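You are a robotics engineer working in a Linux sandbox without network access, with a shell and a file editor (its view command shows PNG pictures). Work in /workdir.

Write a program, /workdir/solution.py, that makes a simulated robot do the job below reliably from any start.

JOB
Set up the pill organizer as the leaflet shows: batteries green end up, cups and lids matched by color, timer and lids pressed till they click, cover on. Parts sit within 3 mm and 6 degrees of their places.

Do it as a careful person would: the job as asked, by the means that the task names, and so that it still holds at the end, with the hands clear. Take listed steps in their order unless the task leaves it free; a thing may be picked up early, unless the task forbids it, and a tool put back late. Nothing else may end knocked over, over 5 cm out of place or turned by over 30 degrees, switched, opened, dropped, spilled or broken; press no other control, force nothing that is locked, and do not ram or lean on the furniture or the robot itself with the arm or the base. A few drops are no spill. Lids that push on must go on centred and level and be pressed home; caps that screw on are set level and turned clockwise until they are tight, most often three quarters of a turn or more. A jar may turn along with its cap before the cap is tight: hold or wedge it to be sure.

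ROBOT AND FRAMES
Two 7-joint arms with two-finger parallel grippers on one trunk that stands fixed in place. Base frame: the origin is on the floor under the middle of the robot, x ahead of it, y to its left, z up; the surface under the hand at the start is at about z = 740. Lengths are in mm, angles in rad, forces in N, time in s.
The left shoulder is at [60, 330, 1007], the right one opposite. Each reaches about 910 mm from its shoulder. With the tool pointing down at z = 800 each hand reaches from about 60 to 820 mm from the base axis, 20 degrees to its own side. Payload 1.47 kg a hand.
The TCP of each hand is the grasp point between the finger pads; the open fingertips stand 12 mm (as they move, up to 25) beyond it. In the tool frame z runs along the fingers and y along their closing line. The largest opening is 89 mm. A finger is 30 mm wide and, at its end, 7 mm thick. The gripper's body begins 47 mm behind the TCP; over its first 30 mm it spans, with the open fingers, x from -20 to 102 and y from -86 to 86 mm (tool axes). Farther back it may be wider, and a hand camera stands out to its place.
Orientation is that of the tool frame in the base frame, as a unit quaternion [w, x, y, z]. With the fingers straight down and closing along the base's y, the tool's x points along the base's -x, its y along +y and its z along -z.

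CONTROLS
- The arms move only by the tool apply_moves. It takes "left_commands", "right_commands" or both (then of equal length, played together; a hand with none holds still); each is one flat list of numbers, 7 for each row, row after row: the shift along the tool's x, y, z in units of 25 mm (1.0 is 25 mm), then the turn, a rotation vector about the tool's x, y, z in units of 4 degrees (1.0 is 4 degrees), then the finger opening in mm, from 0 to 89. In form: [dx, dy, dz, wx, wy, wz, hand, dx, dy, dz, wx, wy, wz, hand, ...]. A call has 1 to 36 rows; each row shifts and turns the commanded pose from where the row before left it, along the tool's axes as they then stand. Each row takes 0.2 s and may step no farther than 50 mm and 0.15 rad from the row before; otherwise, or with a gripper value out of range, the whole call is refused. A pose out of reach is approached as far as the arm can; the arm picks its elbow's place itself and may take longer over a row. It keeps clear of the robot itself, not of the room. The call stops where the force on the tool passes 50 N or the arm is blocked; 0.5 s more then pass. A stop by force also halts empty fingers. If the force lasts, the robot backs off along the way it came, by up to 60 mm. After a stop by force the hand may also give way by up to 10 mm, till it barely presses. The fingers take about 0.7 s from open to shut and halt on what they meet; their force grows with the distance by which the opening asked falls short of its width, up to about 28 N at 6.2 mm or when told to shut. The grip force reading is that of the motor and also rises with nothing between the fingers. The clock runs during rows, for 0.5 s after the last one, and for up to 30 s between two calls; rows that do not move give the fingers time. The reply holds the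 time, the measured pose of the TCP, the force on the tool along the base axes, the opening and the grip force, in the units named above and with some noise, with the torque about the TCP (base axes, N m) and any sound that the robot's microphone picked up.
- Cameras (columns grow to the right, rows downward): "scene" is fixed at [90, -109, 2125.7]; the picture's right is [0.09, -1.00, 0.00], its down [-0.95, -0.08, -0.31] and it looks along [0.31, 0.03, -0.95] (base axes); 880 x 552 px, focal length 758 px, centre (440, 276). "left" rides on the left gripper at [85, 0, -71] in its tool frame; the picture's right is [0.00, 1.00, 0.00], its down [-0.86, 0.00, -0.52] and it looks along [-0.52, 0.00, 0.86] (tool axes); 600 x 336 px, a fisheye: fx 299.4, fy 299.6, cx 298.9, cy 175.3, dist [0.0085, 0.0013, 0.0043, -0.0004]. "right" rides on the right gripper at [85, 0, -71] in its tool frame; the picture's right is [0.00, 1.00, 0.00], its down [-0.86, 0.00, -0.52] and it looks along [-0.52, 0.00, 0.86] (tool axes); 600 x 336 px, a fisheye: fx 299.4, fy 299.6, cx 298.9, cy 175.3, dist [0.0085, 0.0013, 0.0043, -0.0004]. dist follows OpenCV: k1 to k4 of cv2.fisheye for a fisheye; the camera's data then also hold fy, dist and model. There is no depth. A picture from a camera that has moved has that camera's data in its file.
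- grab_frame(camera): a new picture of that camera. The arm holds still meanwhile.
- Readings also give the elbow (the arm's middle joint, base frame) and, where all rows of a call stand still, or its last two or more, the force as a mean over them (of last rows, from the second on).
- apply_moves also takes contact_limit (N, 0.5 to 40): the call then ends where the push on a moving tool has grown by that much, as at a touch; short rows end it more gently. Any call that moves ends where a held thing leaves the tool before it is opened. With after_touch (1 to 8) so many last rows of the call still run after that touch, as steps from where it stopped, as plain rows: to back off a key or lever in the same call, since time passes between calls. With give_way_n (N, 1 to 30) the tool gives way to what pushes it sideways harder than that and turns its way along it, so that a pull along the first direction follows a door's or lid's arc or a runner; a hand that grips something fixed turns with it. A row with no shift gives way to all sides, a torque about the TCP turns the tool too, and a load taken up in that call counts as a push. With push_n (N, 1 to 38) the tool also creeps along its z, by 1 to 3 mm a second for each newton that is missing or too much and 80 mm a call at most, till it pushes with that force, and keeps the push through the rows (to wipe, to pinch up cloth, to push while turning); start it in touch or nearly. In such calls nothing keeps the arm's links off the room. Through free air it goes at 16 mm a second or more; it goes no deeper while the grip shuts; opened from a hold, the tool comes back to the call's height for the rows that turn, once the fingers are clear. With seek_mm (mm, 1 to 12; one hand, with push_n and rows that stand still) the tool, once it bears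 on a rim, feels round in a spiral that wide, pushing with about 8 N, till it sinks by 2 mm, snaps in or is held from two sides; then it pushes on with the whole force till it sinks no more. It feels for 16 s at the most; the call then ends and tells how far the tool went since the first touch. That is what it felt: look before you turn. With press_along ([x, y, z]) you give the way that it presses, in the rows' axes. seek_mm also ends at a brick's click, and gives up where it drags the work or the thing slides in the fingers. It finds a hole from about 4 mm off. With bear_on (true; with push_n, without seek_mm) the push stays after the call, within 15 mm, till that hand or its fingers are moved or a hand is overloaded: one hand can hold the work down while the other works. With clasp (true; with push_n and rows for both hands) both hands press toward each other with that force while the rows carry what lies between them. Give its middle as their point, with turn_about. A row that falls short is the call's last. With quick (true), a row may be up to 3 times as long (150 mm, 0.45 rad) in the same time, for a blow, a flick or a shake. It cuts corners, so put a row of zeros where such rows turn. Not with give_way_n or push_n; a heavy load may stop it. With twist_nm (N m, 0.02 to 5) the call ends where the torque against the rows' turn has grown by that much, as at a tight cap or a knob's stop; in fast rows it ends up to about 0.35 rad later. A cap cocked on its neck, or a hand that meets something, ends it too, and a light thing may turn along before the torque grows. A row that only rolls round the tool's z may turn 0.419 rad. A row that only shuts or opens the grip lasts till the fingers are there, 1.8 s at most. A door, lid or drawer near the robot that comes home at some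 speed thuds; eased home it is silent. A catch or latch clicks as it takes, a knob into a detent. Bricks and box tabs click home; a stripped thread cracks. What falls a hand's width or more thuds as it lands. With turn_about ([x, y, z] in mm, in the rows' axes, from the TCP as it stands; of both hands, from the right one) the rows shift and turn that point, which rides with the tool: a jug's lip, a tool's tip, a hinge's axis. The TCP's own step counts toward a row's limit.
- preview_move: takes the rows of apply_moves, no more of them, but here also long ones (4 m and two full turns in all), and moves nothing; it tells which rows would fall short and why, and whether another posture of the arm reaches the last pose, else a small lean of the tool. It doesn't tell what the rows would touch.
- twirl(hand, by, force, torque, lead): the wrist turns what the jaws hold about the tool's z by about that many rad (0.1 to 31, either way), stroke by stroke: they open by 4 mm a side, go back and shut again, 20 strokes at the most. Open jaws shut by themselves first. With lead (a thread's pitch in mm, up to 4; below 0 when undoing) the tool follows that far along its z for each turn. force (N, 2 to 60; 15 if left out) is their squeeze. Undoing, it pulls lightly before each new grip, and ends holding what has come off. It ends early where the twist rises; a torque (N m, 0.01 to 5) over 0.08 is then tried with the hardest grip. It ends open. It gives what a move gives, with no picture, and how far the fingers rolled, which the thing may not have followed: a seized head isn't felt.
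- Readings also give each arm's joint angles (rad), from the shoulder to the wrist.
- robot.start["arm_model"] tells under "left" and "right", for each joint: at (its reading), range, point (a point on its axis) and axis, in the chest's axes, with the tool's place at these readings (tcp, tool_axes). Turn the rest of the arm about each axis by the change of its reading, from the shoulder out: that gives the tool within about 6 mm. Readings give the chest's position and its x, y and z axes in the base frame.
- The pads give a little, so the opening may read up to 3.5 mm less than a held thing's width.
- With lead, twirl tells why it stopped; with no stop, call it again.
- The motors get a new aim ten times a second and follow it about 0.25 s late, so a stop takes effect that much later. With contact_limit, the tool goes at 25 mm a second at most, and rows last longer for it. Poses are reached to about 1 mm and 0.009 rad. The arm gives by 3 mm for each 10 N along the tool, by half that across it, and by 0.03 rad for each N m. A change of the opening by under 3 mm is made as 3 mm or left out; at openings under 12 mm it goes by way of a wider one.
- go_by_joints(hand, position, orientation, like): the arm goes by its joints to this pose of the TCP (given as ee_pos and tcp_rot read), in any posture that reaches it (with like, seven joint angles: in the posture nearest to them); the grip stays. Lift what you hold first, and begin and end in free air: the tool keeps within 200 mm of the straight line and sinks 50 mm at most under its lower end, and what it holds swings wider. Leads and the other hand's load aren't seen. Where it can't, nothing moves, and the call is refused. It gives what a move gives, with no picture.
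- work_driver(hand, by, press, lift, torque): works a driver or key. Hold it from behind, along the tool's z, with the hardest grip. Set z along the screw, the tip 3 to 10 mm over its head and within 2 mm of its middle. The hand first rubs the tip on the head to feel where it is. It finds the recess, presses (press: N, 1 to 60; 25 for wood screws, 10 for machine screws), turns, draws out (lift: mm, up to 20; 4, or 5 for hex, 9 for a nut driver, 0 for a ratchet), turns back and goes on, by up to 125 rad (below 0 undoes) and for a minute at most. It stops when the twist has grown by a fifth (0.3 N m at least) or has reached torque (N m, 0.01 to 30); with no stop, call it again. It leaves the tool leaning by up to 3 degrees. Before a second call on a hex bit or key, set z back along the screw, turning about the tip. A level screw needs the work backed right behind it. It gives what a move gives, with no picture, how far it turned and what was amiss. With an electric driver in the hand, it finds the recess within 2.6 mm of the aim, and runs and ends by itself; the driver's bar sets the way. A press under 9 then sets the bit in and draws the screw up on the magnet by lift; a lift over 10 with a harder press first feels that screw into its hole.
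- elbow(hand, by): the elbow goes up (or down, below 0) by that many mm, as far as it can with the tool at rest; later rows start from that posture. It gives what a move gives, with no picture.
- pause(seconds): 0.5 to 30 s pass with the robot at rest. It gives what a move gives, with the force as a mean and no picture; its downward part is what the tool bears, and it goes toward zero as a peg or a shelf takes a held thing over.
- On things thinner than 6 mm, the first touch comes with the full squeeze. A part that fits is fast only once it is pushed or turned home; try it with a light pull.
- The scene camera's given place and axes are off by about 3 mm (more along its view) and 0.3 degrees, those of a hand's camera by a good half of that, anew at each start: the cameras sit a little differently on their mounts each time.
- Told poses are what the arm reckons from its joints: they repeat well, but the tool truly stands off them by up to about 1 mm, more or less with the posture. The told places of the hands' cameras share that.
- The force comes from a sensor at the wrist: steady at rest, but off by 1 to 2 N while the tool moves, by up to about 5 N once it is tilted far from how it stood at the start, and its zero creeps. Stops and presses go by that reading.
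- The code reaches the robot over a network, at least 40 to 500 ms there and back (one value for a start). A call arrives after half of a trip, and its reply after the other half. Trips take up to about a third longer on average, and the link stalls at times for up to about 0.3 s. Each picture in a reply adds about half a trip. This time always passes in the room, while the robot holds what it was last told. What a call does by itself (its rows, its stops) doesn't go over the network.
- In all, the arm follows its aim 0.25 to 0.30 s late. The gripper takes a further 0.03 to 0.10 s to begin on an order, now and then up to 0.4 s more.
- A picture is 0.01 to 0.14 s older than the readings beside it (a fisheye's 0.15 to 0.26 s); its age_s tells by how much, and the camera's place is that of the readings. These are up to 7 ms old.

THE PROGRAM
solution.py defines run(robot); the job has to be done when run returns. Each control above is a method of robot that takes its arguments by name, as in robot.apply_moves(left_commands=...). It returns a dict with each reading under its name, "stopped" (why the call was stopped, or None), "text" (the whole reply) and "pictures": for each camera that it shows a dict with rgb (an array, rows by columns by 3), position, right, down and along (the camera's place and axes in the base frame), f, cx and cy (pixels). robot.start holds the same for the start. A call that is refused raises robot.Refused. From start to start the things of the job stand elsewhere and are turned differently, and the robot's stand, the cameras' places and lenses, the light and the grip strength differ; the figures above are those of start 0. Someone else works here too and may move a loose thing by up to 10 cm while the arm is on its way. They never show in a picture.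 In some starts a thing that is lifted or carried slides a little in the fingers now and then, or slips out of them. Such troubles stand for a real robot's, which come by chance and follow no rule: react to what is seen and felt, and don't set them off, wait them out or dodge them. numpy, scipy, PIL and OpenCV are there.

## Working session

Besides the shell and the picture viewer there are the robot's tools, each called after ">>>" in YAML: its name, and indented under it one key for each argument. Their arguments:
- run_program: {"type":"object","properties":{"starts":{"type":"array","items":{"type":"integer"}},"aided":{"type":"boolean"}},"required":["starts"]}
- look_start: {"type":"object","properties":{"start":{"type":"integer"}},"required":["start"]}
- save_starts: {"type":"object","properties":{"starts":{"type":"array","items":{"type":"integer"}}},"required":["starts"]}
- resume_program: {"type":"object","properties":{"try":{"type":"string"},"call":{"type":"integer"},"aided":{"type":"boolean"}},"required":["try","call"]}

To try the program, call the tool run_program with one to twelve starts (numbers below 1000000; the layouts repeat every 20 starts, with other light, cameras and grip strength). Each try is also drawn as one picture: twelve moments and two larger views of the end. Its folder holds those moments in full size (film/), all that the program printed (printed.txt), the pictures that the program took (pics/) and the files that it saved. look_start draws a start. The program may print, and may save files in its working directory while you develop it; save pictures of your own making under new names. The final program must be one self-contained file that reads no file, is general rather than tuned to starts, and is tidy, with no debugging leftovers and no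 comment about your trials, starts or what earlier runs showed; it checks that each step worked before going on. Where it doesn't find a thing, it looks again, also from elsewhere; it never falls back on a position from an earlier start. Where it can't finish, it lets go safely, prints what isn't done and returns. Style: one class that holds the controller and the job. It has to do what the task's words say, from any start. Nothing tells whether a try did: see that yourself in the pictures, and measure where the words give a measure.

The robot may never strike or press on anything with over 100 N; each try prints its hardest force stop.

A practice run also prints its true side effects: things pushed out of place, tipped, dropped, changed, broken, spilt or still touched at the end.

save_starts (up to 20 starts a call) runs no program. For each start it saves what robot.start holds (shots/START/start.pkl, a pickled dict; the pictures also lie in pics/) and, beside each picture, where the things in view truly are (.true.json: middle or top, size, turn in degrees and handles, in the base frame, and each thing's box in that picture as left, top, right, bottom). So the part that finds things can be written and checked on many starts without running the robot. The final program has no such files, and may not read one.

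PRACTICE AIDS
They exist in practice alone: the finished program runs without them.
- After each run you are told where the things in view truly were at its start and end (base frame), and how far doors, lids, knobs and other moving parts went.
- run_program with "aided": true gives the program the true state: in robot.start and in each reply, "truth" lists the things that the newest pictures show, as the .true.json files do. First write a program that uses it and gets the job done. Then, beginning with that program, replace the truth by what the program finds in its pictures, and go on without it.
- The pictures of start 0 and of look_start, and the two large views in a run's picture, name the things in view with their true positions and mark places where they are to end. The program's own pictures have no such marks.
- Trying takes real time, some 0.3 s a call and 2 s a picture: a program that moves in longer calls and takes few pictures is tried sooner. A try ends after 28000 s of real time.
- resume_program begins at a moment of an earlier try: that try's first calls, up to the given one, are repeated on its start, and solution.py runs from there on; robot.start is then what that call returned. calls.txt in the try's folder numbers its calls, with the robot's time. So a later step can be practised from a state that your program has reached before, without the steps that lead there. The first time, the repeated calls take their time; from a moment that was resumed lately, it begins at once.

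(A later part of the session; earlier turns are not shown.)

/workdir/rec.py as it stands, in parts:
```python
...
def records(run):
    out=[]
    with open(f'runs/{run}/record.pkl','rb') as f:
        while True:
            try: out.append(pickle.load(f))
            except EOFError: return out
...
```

```bash
cd /workdir && for r in 010_start0 010_start5 011_start12 011_start6 011_start10; do echo == $r; awk '/> fit_part \(\(timer/{f=1} /> fit_part \(\(cup/{f=0} f' runs/$r/log.txt | awk '/> seat/{f=1} /< seat/{print; f=0} f' | grep -E "seat|apply" | head -9 | sed 's/ j \[[^]]*\]//' | cut -c1-230; done; cat runs/012_start2/printed.txt
```

```text
== 010_start0
 182.5 #82    > seat (right, (timer, 0), [537.14 -19.35 818.49   0.58  -0.  ])
 186.3 #83      . apply r 18 {'contact_limit': 4.0} [537.7, -18.7, 825.2] w 48.8 F [0.1, -0.1, 0.5] ['stopped in row 16 (right hand): the force on the tool changed by as mu']
 196.7 #84      . apply r 2 {'push_n': 9, 'seek_mm': 4} [535.4, -18.0, 819.4] w 48.8 F [-0.3, 0.3, 0.6] ['the right tool went since the first touch: [-2.4, 0.7, -5.5]', 'stopped in row 2 (right hand): it sank and bears again, or i
 199.6 #85      . apply r 13 {'contact_limit': 20} [535.3, -19.0, 813.9] w 48.8 F [-1.6, -0.8, -2.4] ['heard: snap', 'stopped in row 11 (right hand): the force on the tool changed by as mu']
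 199.6 #85    < seat True
== 010_start5
 206.8 #83    > seat (right, (timer, 0), [ 586.33 -157.76  819.3     0.32    0.09])
 210.7 #84      . apply r 18 {'contact_limit': 4.0} [586.8, -158.3, 825.6] w 48.6 F [1.4, -1.3, 0.7] ['stopped in row 16 (right hand): the force on the tool changed by as mu']
 221.3 #85      . apply r 2 {'push_n': 9, 'seek_mm': 4} [586.6, -157.9, 818.9] w 48.3 F [0.8, -0.7, 0.4] ['the right tool went since the first touch: [0.0, 0.6, -5.8]', 'heard: snap', 'stopped in row 2 (right hand): it sank and be
 223.9 #86      . apply r 13 {'contact_limit': 20} [587.2, -158.4, 817.8] w 48.3 F [0.4, -0.7, 0.7] ['stopped in row 9 (right hand): the force on the tool changed by as muc']
 223.9 #86    < seat True
== 011_start12
 194.1 #82    > seat (right, (timer, 0), [495.56 -59.55 819.56   0.55  -0.08])
 197.8 #83      . apply r 18 {'contact_limit': 4.0} [496.1, -59.2, 827.7] w 48.8 F [0.4, -0.1, 0.4] ['stopped in row 15 (right hand): the force on the tool changed by as mu']
 200.1 #84      . apply r 13 {'contact_limit': 11.0} [496.5, -58.5, 827.0] w 48.8 F [0.2, 0.1, 0.2] ['stopped in row 9 (right hand): the force on the tool changed by as muc']
 200.1 #84    < seat False
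 205.3 #87    > seat (right, (timer, 0), [496.28 -59.48 819.54   0.55  -0.08])
 209.2 #88      . apply r 18 {'contact_limit': 4.0} [497.9, -59.9, 825.6] w 48.8 F [0.5, 0.2, 0.8] ['stopped in row 16 (right hand): the force on the tool changed by as mu']
 212.0 #89      . apply r 11 {'contact_limit': 11.0} [498.1, -58.6, 823.4] w 48.8 F [2.8, 0.5, 0.2] ['stopped in row 11 (right hand): the force on the tool changed by as mu']
 212.0 #89    < seat False
 217.1 #92    > seat (right, (timer, 0), [495.19 -59.59 819.57   0.55  -0.08])
== 011_start6
 201.7 #80    > seat (right, (timer, 0), [ 571.1  -120.69  817.12    0.39   -0.18])
 205.7 #81      . apply r 18 {'contact_limit': 4.0} [572.5, -120.5, 824.2] w 48.7 F [0.5, -0.9, 0.8] ['stopped in row 17 (right hand): the force on the tool changed by as mu']
 208.2 #82      . apply r 12 {'contact_limit': 11.0} [572.6, -120.2, 822.5] w 48.7 F [1.4, 0.3, -1.4] ['stopped in row 10 (right hand): the force on the tool changed by as mu']
 208.2 #82    < seat False
 213.5 #85    > seat (right, (timer, 0), [ 570.19 -120.71  817.09    0.39   -0.18])
 217.6 #86      . apply r 19 {'contact_limit': 4.0} [570.4, -120.8, 824.2] w 48.7 F [0.1, -0.3, 1.0] ['stopped in row 17 (right hand): the force on the tool changed by as mu']
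 220.1 #87      . apply r 12 {'contact_limit': 11.0} [570.9, -121.0, 822.1] w 48.7 F [0.9, 0.1, -0.6] ['stopped in row 10 (right hand): the force on the tool changed by as mu']
 220.1 #87    < seat False
 225.4 #90    > seat (right, (timer, 0), [ 569.09 -121.4   817.2     0.39   -0.18])
== 011_start10
 207.0 #83    > seat (right, (timer, 0), [ 592.99 -165.14  820.35    0.3     0.61])
 210.7 #84      . apply r 18 {'contact_limit': 4.0} [593.4, -165.6, 828.1] w 48.7 F [0.1, -0.2, 0.8] ['stopped in row 16 (right hand): the force on the tool changed by as mu']
 213.4 #85      . apply r 13 {'contact_limit': 11.0} [594.0, -165.3, 824.7] w 48.7 F [1.4, -0.3, 0.5] ['stopped in row 11 (right hand): the force on the tool changed by as mu']
 213.4 #85    < seat False
 218.5 #88    > seat (right, (timer, 0), [ 591.79 -164.79  820.83    0.3     0.61])
 222.4 #89      . apply r 18 {'contact_limit': 4.0} [592.5, -165.2, 826.3] w 48.7 F [0.5, 0.0, 0.3] ['stopped in row 17 (right hand): the force on the tool changed by as mu']
 225.3 #90      . apply r 11 {'contact_limit': 11.0} [592.5, -165.4, 825.4] w 48.7 F [0.2, -0.8, 1.6] ['stopped in row 11 (right hand): the force on the tool changed by as mu']
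 225.3 #90    < seat False
 230.3 #93    > seat (right, (timer, 0), [ 591.8  -164.57  820.15    0.3     0.61])
(0, 0) above [0.09 0.12] end [-0.11 -0.38 -5.74] pressed [-0.03 -0.59 -5.64] F [-1.98 -0.61 -3.18] r [22.27 18.77]
(1, 0) above [ 1.51 -0.11] end [ 0.51  0.28 -6.54] pressed [ 0.59  0.07 -6.34] F [-2.   -0.5  -3.31] r [ 4.62 16.05]
(-1, 0) above [ 0.12 -0.73] end [-1.38 -0.28 -1.64] 
(0, 1) above [0.12 1.47] end [-0.05  0.12 -6.24] pressed [ 0.3   0.2  -6.34] F [-2.72 -1.52 -3.84] r [10.02 11.59]
(0, -1) above [ 0.32 -0.65] end [ 0.18 -0.65 -6.14] pressed [ 0.18 -0.65 -5.94] F [-2.11  0.1  -3.67] r [15.31 -1.36]
(1, 1) above [0.79 0.15] end [ 0.7   0.78 -6.74] pressed [ 0.85  0.64 -6.74] F [-2.06 -0.48 -3.24] r [14.52  7.71]
(1, -1) above [ 1.04 -0.91] end [ 1.04 -0.91 -6.54] pressed [ 1.11 -0.83 -6.44] F [-2.42  0.16 -3.24] r [ 19.38 -13.27]
(-1, 1) above [-1.08  1.22] end [-0.91  0.23 -5.44] pressed [-0.98  0.3  -3.84] F [ 0.48 -2.52 -0.7 ] r [-34.84  53.06]
(-1, -1) above [-0.94 -0.83] end [-1.44 -0.77 -1.84] 
(2, 0) above [1.91 0.61] end [ 1.51 -0.11 -7.24] pressed [ 1.51  0.03 -7.14] F [-2.37 -0.31 -3.42] r [21.37  9.62]
(0, 2) above [0.87 2.27] end [ 0.41  1.19 -7.04] pressed [ 0.48  1.13 -6.84] F [-2.24 -1.6  -4.12] r [18.44 11.99]
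(0, -2) above [-0.15 -1.16] end [ 0.27 -1.   -6.14] pressed [ 0.32 -0.65 -5.84] F [-2.22  0.28 -3.19] r [ 19.58 -21.47]
(-2, 0) above [-2.17 -0.09] end [-1.74 -0.08 -2.14] 
sim 532 s real 177 s pics 13
```

```bash
cd /workdir && grep -h -A3 "held thing left" runs/011_start*/log.txt | grep -E "apply" | sed 's/ j \[[^]]*\]//' | cut -c1-200 | head -20; python3 - <<'E'
from rec import *
r=records('011_start1')
print(r[168][2]['stopped']); print(r[168][2]['text'][:1500]); print([k for k in r[167][2]]); print([k for k in r[165][2] if 'mean' in k])
print(sum('left_mean force' in x[2] for x in r), len(r))
E
cat t17.py | head -40; cat slips.py
```

```text
 400.3 #168     . apply l 9  [459.7, -26.8, 816.4] w 14.0 F [-0.8, -0.5, -0.6] ['stopped in row 7 (left hand): the held thing left the tool; the comman']
 402.1 #169   . apply l 5  [460.0, -26.7, 890.7] w 0.0 F [-0.6, -0.2, -0.6] 
 662.6 #306     . apply l 9  [591.2, -66.2, 852.4] w 0.0 F [-1.0, -0.5, -0.6] ['stopped in row 6 (left hand): the held thing left the tool; the comman']
 664.5 #307   . apply l 5  [591.1, -66.0, 890.3] w 0.0 F [-0.8, -0.3, -0.5] 
 592.8 #269     . apply r 20  [499.5, -292.8, 830.5] w 0.0 F [0.8, 0.3, 0.6] ['stopped in row 8 (right hand): the held thing left the tool; the comma']
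 594.6 #270   . apply r 5  [499.4, -292.9, 889.9] w 0.0 F [0.7, 0.4, 0.7] 
 556.0 #285     . apply r 20  [500.4, -211.1, 854.5] w 0.0 F [0.2, 0.0, 0.4] ['stopped in row 6 (right hand): the held thing left the tool; the comma']
 557.6 #286   . apply r 5  [500.5, -210.8, 889.8] w 0.0 F [0.3, -0.4, 0.6] 
 613.2 #316     . apply r 11  [515.3, -91.0, 855.0] w 11.2 F [0.2, -0.4, 0.7] ['stopped in row 11 (right hand): the held thing left the tool; the comm']
 614.9 #317   . apply r 5  [515.2, -91.4, 889.8] w 0.0 F [0.2, -0.4, 0.6] 
 766.0 #338     . apply r 15  [632.3, -123.5, 830.7] w 0.0 F [-0.1, -0.7, 0.5] ['stopped in row 12 (right hand): the held thing left the tool; the comm']
 767.9 #339   . apply r 5  [632.5, -123.7, 890.1] w 0.0 F [-0.1, -0.6, 0.6] 
 313.5 #131     . apply r 23  [361.9, -469.4, 859.4] w 0.9 F [-0.2, -0.1, -0.1] ['stopped in row 5 (right hand): the held thing left the tool; the comma']
 315.3 #132   . apply r 5  [362.1, -469.4, 890.4] w 0.0 F [0.0, 0.0, 0.0] 
 807.6 #399     . apply l 15  [419.1, -117.5, 835.0] w 0.0 F [0.1, -0.9, 1.2] ['stopped in row 9 (left hand): the held thing left the tool; the comman']
 809.4 #400   . apply l 5  [418.9, -117.7, 890.3] w 0.0 F [-0.2, -0.9, 1.1] 
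stopped in row 7 (left hand): the held thing left the tool; the commanded pose is now the measured one
time_s: 400.3
left_ee_pos: [459.7, -26.8, 816.4]
left_tcp_rot: [-0.003, 0.933, -0.359, 0.003]
left_ft_force: [-0.8, -0.5, -0.6]
left_ft_torque: [0.09, -0.09, 0.01]
left_gripper_width: 14.0
left_grip_force: 2.6
left_joint angles: [0.424, 0.431, 0.328, 1.96, -0.202, 0.778, 0.134]
left_elbow: [206.1, 245.8, 1253.1]
right_ee_pos: [340.0, -420.3, 980.3]
right_tcp_rot: [0.001, 1.0, -0.001, -0.002]
right_ft_force: [0.2, 0.3, 0.4]
right_ft_torque: [-0.03, 0.01, 0.0]
right_gripper_width: 56.4
right_grip_force: 0.1
right_joint angles: [-0.407, -0.627, 0.08, 2.555, 0.047, 1.216, -0.356]
right_elbow: [-57.0, -274.9, 1275.0]
left joints allow a turn about the tool's z of: [3.665, -3.142]
chest position: [0.0, 0.1, 1006.8]
chest axes: [[1.0, 0.0, 0.0], [0.0, 1.0, 0.0], [0.0, 0.0, 1.0]]
stopped in row 7 (left hand): the held thing left the tool; the commanded pose is now the measured one
['stopped', 'text', 'time_s', 'left_ee_pos', 'left_tcp_rot', 'left_ft_force', 'left_ft_torque', 'left_gripper_width', 'left_grip_force', 'left_joint angles', 'left_elbow', 'right_ee_pos', 'right_tcp_rot', 'right_ft_force', 'right_ft_torque', 'right_gripper_width', 'right_grip_force', 'right_joint angles', 'right_elbow', "left joints allow a turn about the tool's z of", 'chest position', 'chest axes', 'stopped in row 7 (left hand)', 'pictures']
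['left_mean force', 'right_mean force']
326 617
from rec import *
num=lambda s:np.array(re.findall(r'-?\d+\.?\d*',s),float)
data,C=pickle.load(open('v/picks.pkl','rb')); S={k:[] for k in KINDS}; odd=[]
for run in C:
    R=Rec(run,C[run])
    for blk in re.split(r'(?=^.*> fit_part)',R.log,flags=re.M)[1:]:
        kind,idx=re.search(r'fit_part \(\((\w+), (\d)',blk).groups()
        if '> pick' not in blk: continue
        pk=blk.split('> pick')[1]; pics=[int(c) for c in re.findall(r'#(\d+)\s+pic',pk.split('> inspect')[0])]
        if len(pics)<4 or not re.search(r'> sight.*?pic',pk.split('!')[0],re.S): continue
        vs=[R.view(c) for c in pics[:4]]; p=num(re.search(r'fit \w+\[(.*?)\]',pk)[1])
        part=make_part(kind,int(idx),p); part.pieces=part.pieces[:1 if kind=='timer' else None]
        part=fit(vs[:2],part,(2,2,.4),(),(5,3,2.5)); t=vs[1].tool; hp=(part.p-t.p)@t.R*[1,0,1]; hR=t.R.T
        for n,v in enumerate(vs[2:]):
            b=changed(part,p=v.tool.p+v.tool.R@hp,R=v.tool.R@hR); fr=v.tool.R
            a=fit([v],b,(1,1,0),(),(6,3,2.5),fr); w=fit([v],b,(3,1,3,0,0.1),(),(12,8,5,3,2.5),fr)
            d=(w.p-b.p)@fr; lean=np.degrees(Rotation.from_matrix(w.R@b.R.T).as_rotvec()@fr[:,1]); S[kind].append([a.score,*((a.p-b.p)@fr)[:2],d[0],d[2],lean])
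            if a.score<0.3 or np.linalg.norm(d)>(4.6 if kind=='battery' else 2.7) or abs(lean)>4: odd.append((run,v.call,kind,idx,n,'%.2f %.2f'%(a.score,w.score),(a.p-b.p)@fr,d,round(lean,1),draw(v,[b],sc=1.5,crop=(b.p+b.R[:,2]*(30 if kind=='cover' else 0),75))))
for k in S: print(k,len(S[k]),np.median(S[k],0),np.std(S[k],0))
for o in odd[:18]: print(*o[:-1])
montage([o[-1] for o in odd[:10]],5)
from rec import *
import sys
num=lambda s:np.array(re.findall(r'-?\d+\.?\d*',s),float)
ims=[]
for f in sorted(glob.glob('runs/011_*/log.txt'))+['runs/010_start16/log.txt']:
    run=f.split('/')[1]; L=open(f).read().split('\n'); R=None
    for i,l in enumerate(L):
        if '. apply' in l and 'held thing left' in l:
            c=int(re.search(r'#(\d+)',l)[1]); pos=num(re.search(r'\[(.*?)\]',l)[1]); step=[x for x in L[:i] if '> fit_part' in x][-1].split('((')[1]
            pk=[x for x in L[:i] if '> pick' in x][-1]; t0=float([x for x in L[:i] if '> place' in x][-1].split()[0])
            print(run,c,step,pos,'dt %.1f'%(float(l.split()[0])-t0),[x.split()[3] for x in L[:i] if ' > ' in x][-1])
            R=R or Rec(run); vs=[R.view(k) for k in R.pics if k>c][:8]; q=np.r_[pos[:2],750]
            v=min(vs,key=lambda v:np.linalg.norm(project(v,q)-v.c)+np.linalg.norm(v.p-q)/2+1000*(not is_usable(v,project(v,q))))
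            im=draw(v,[],sc=1.6,crop=(q,100)); cv2.drawMarker(im,(160,160),(255,255,0),0,10); cv2.putText(im,run[9:]+' '+step,(4,16),0,0.55,(255,0,0),2); ims.append(im)
montage(ims,3)
```

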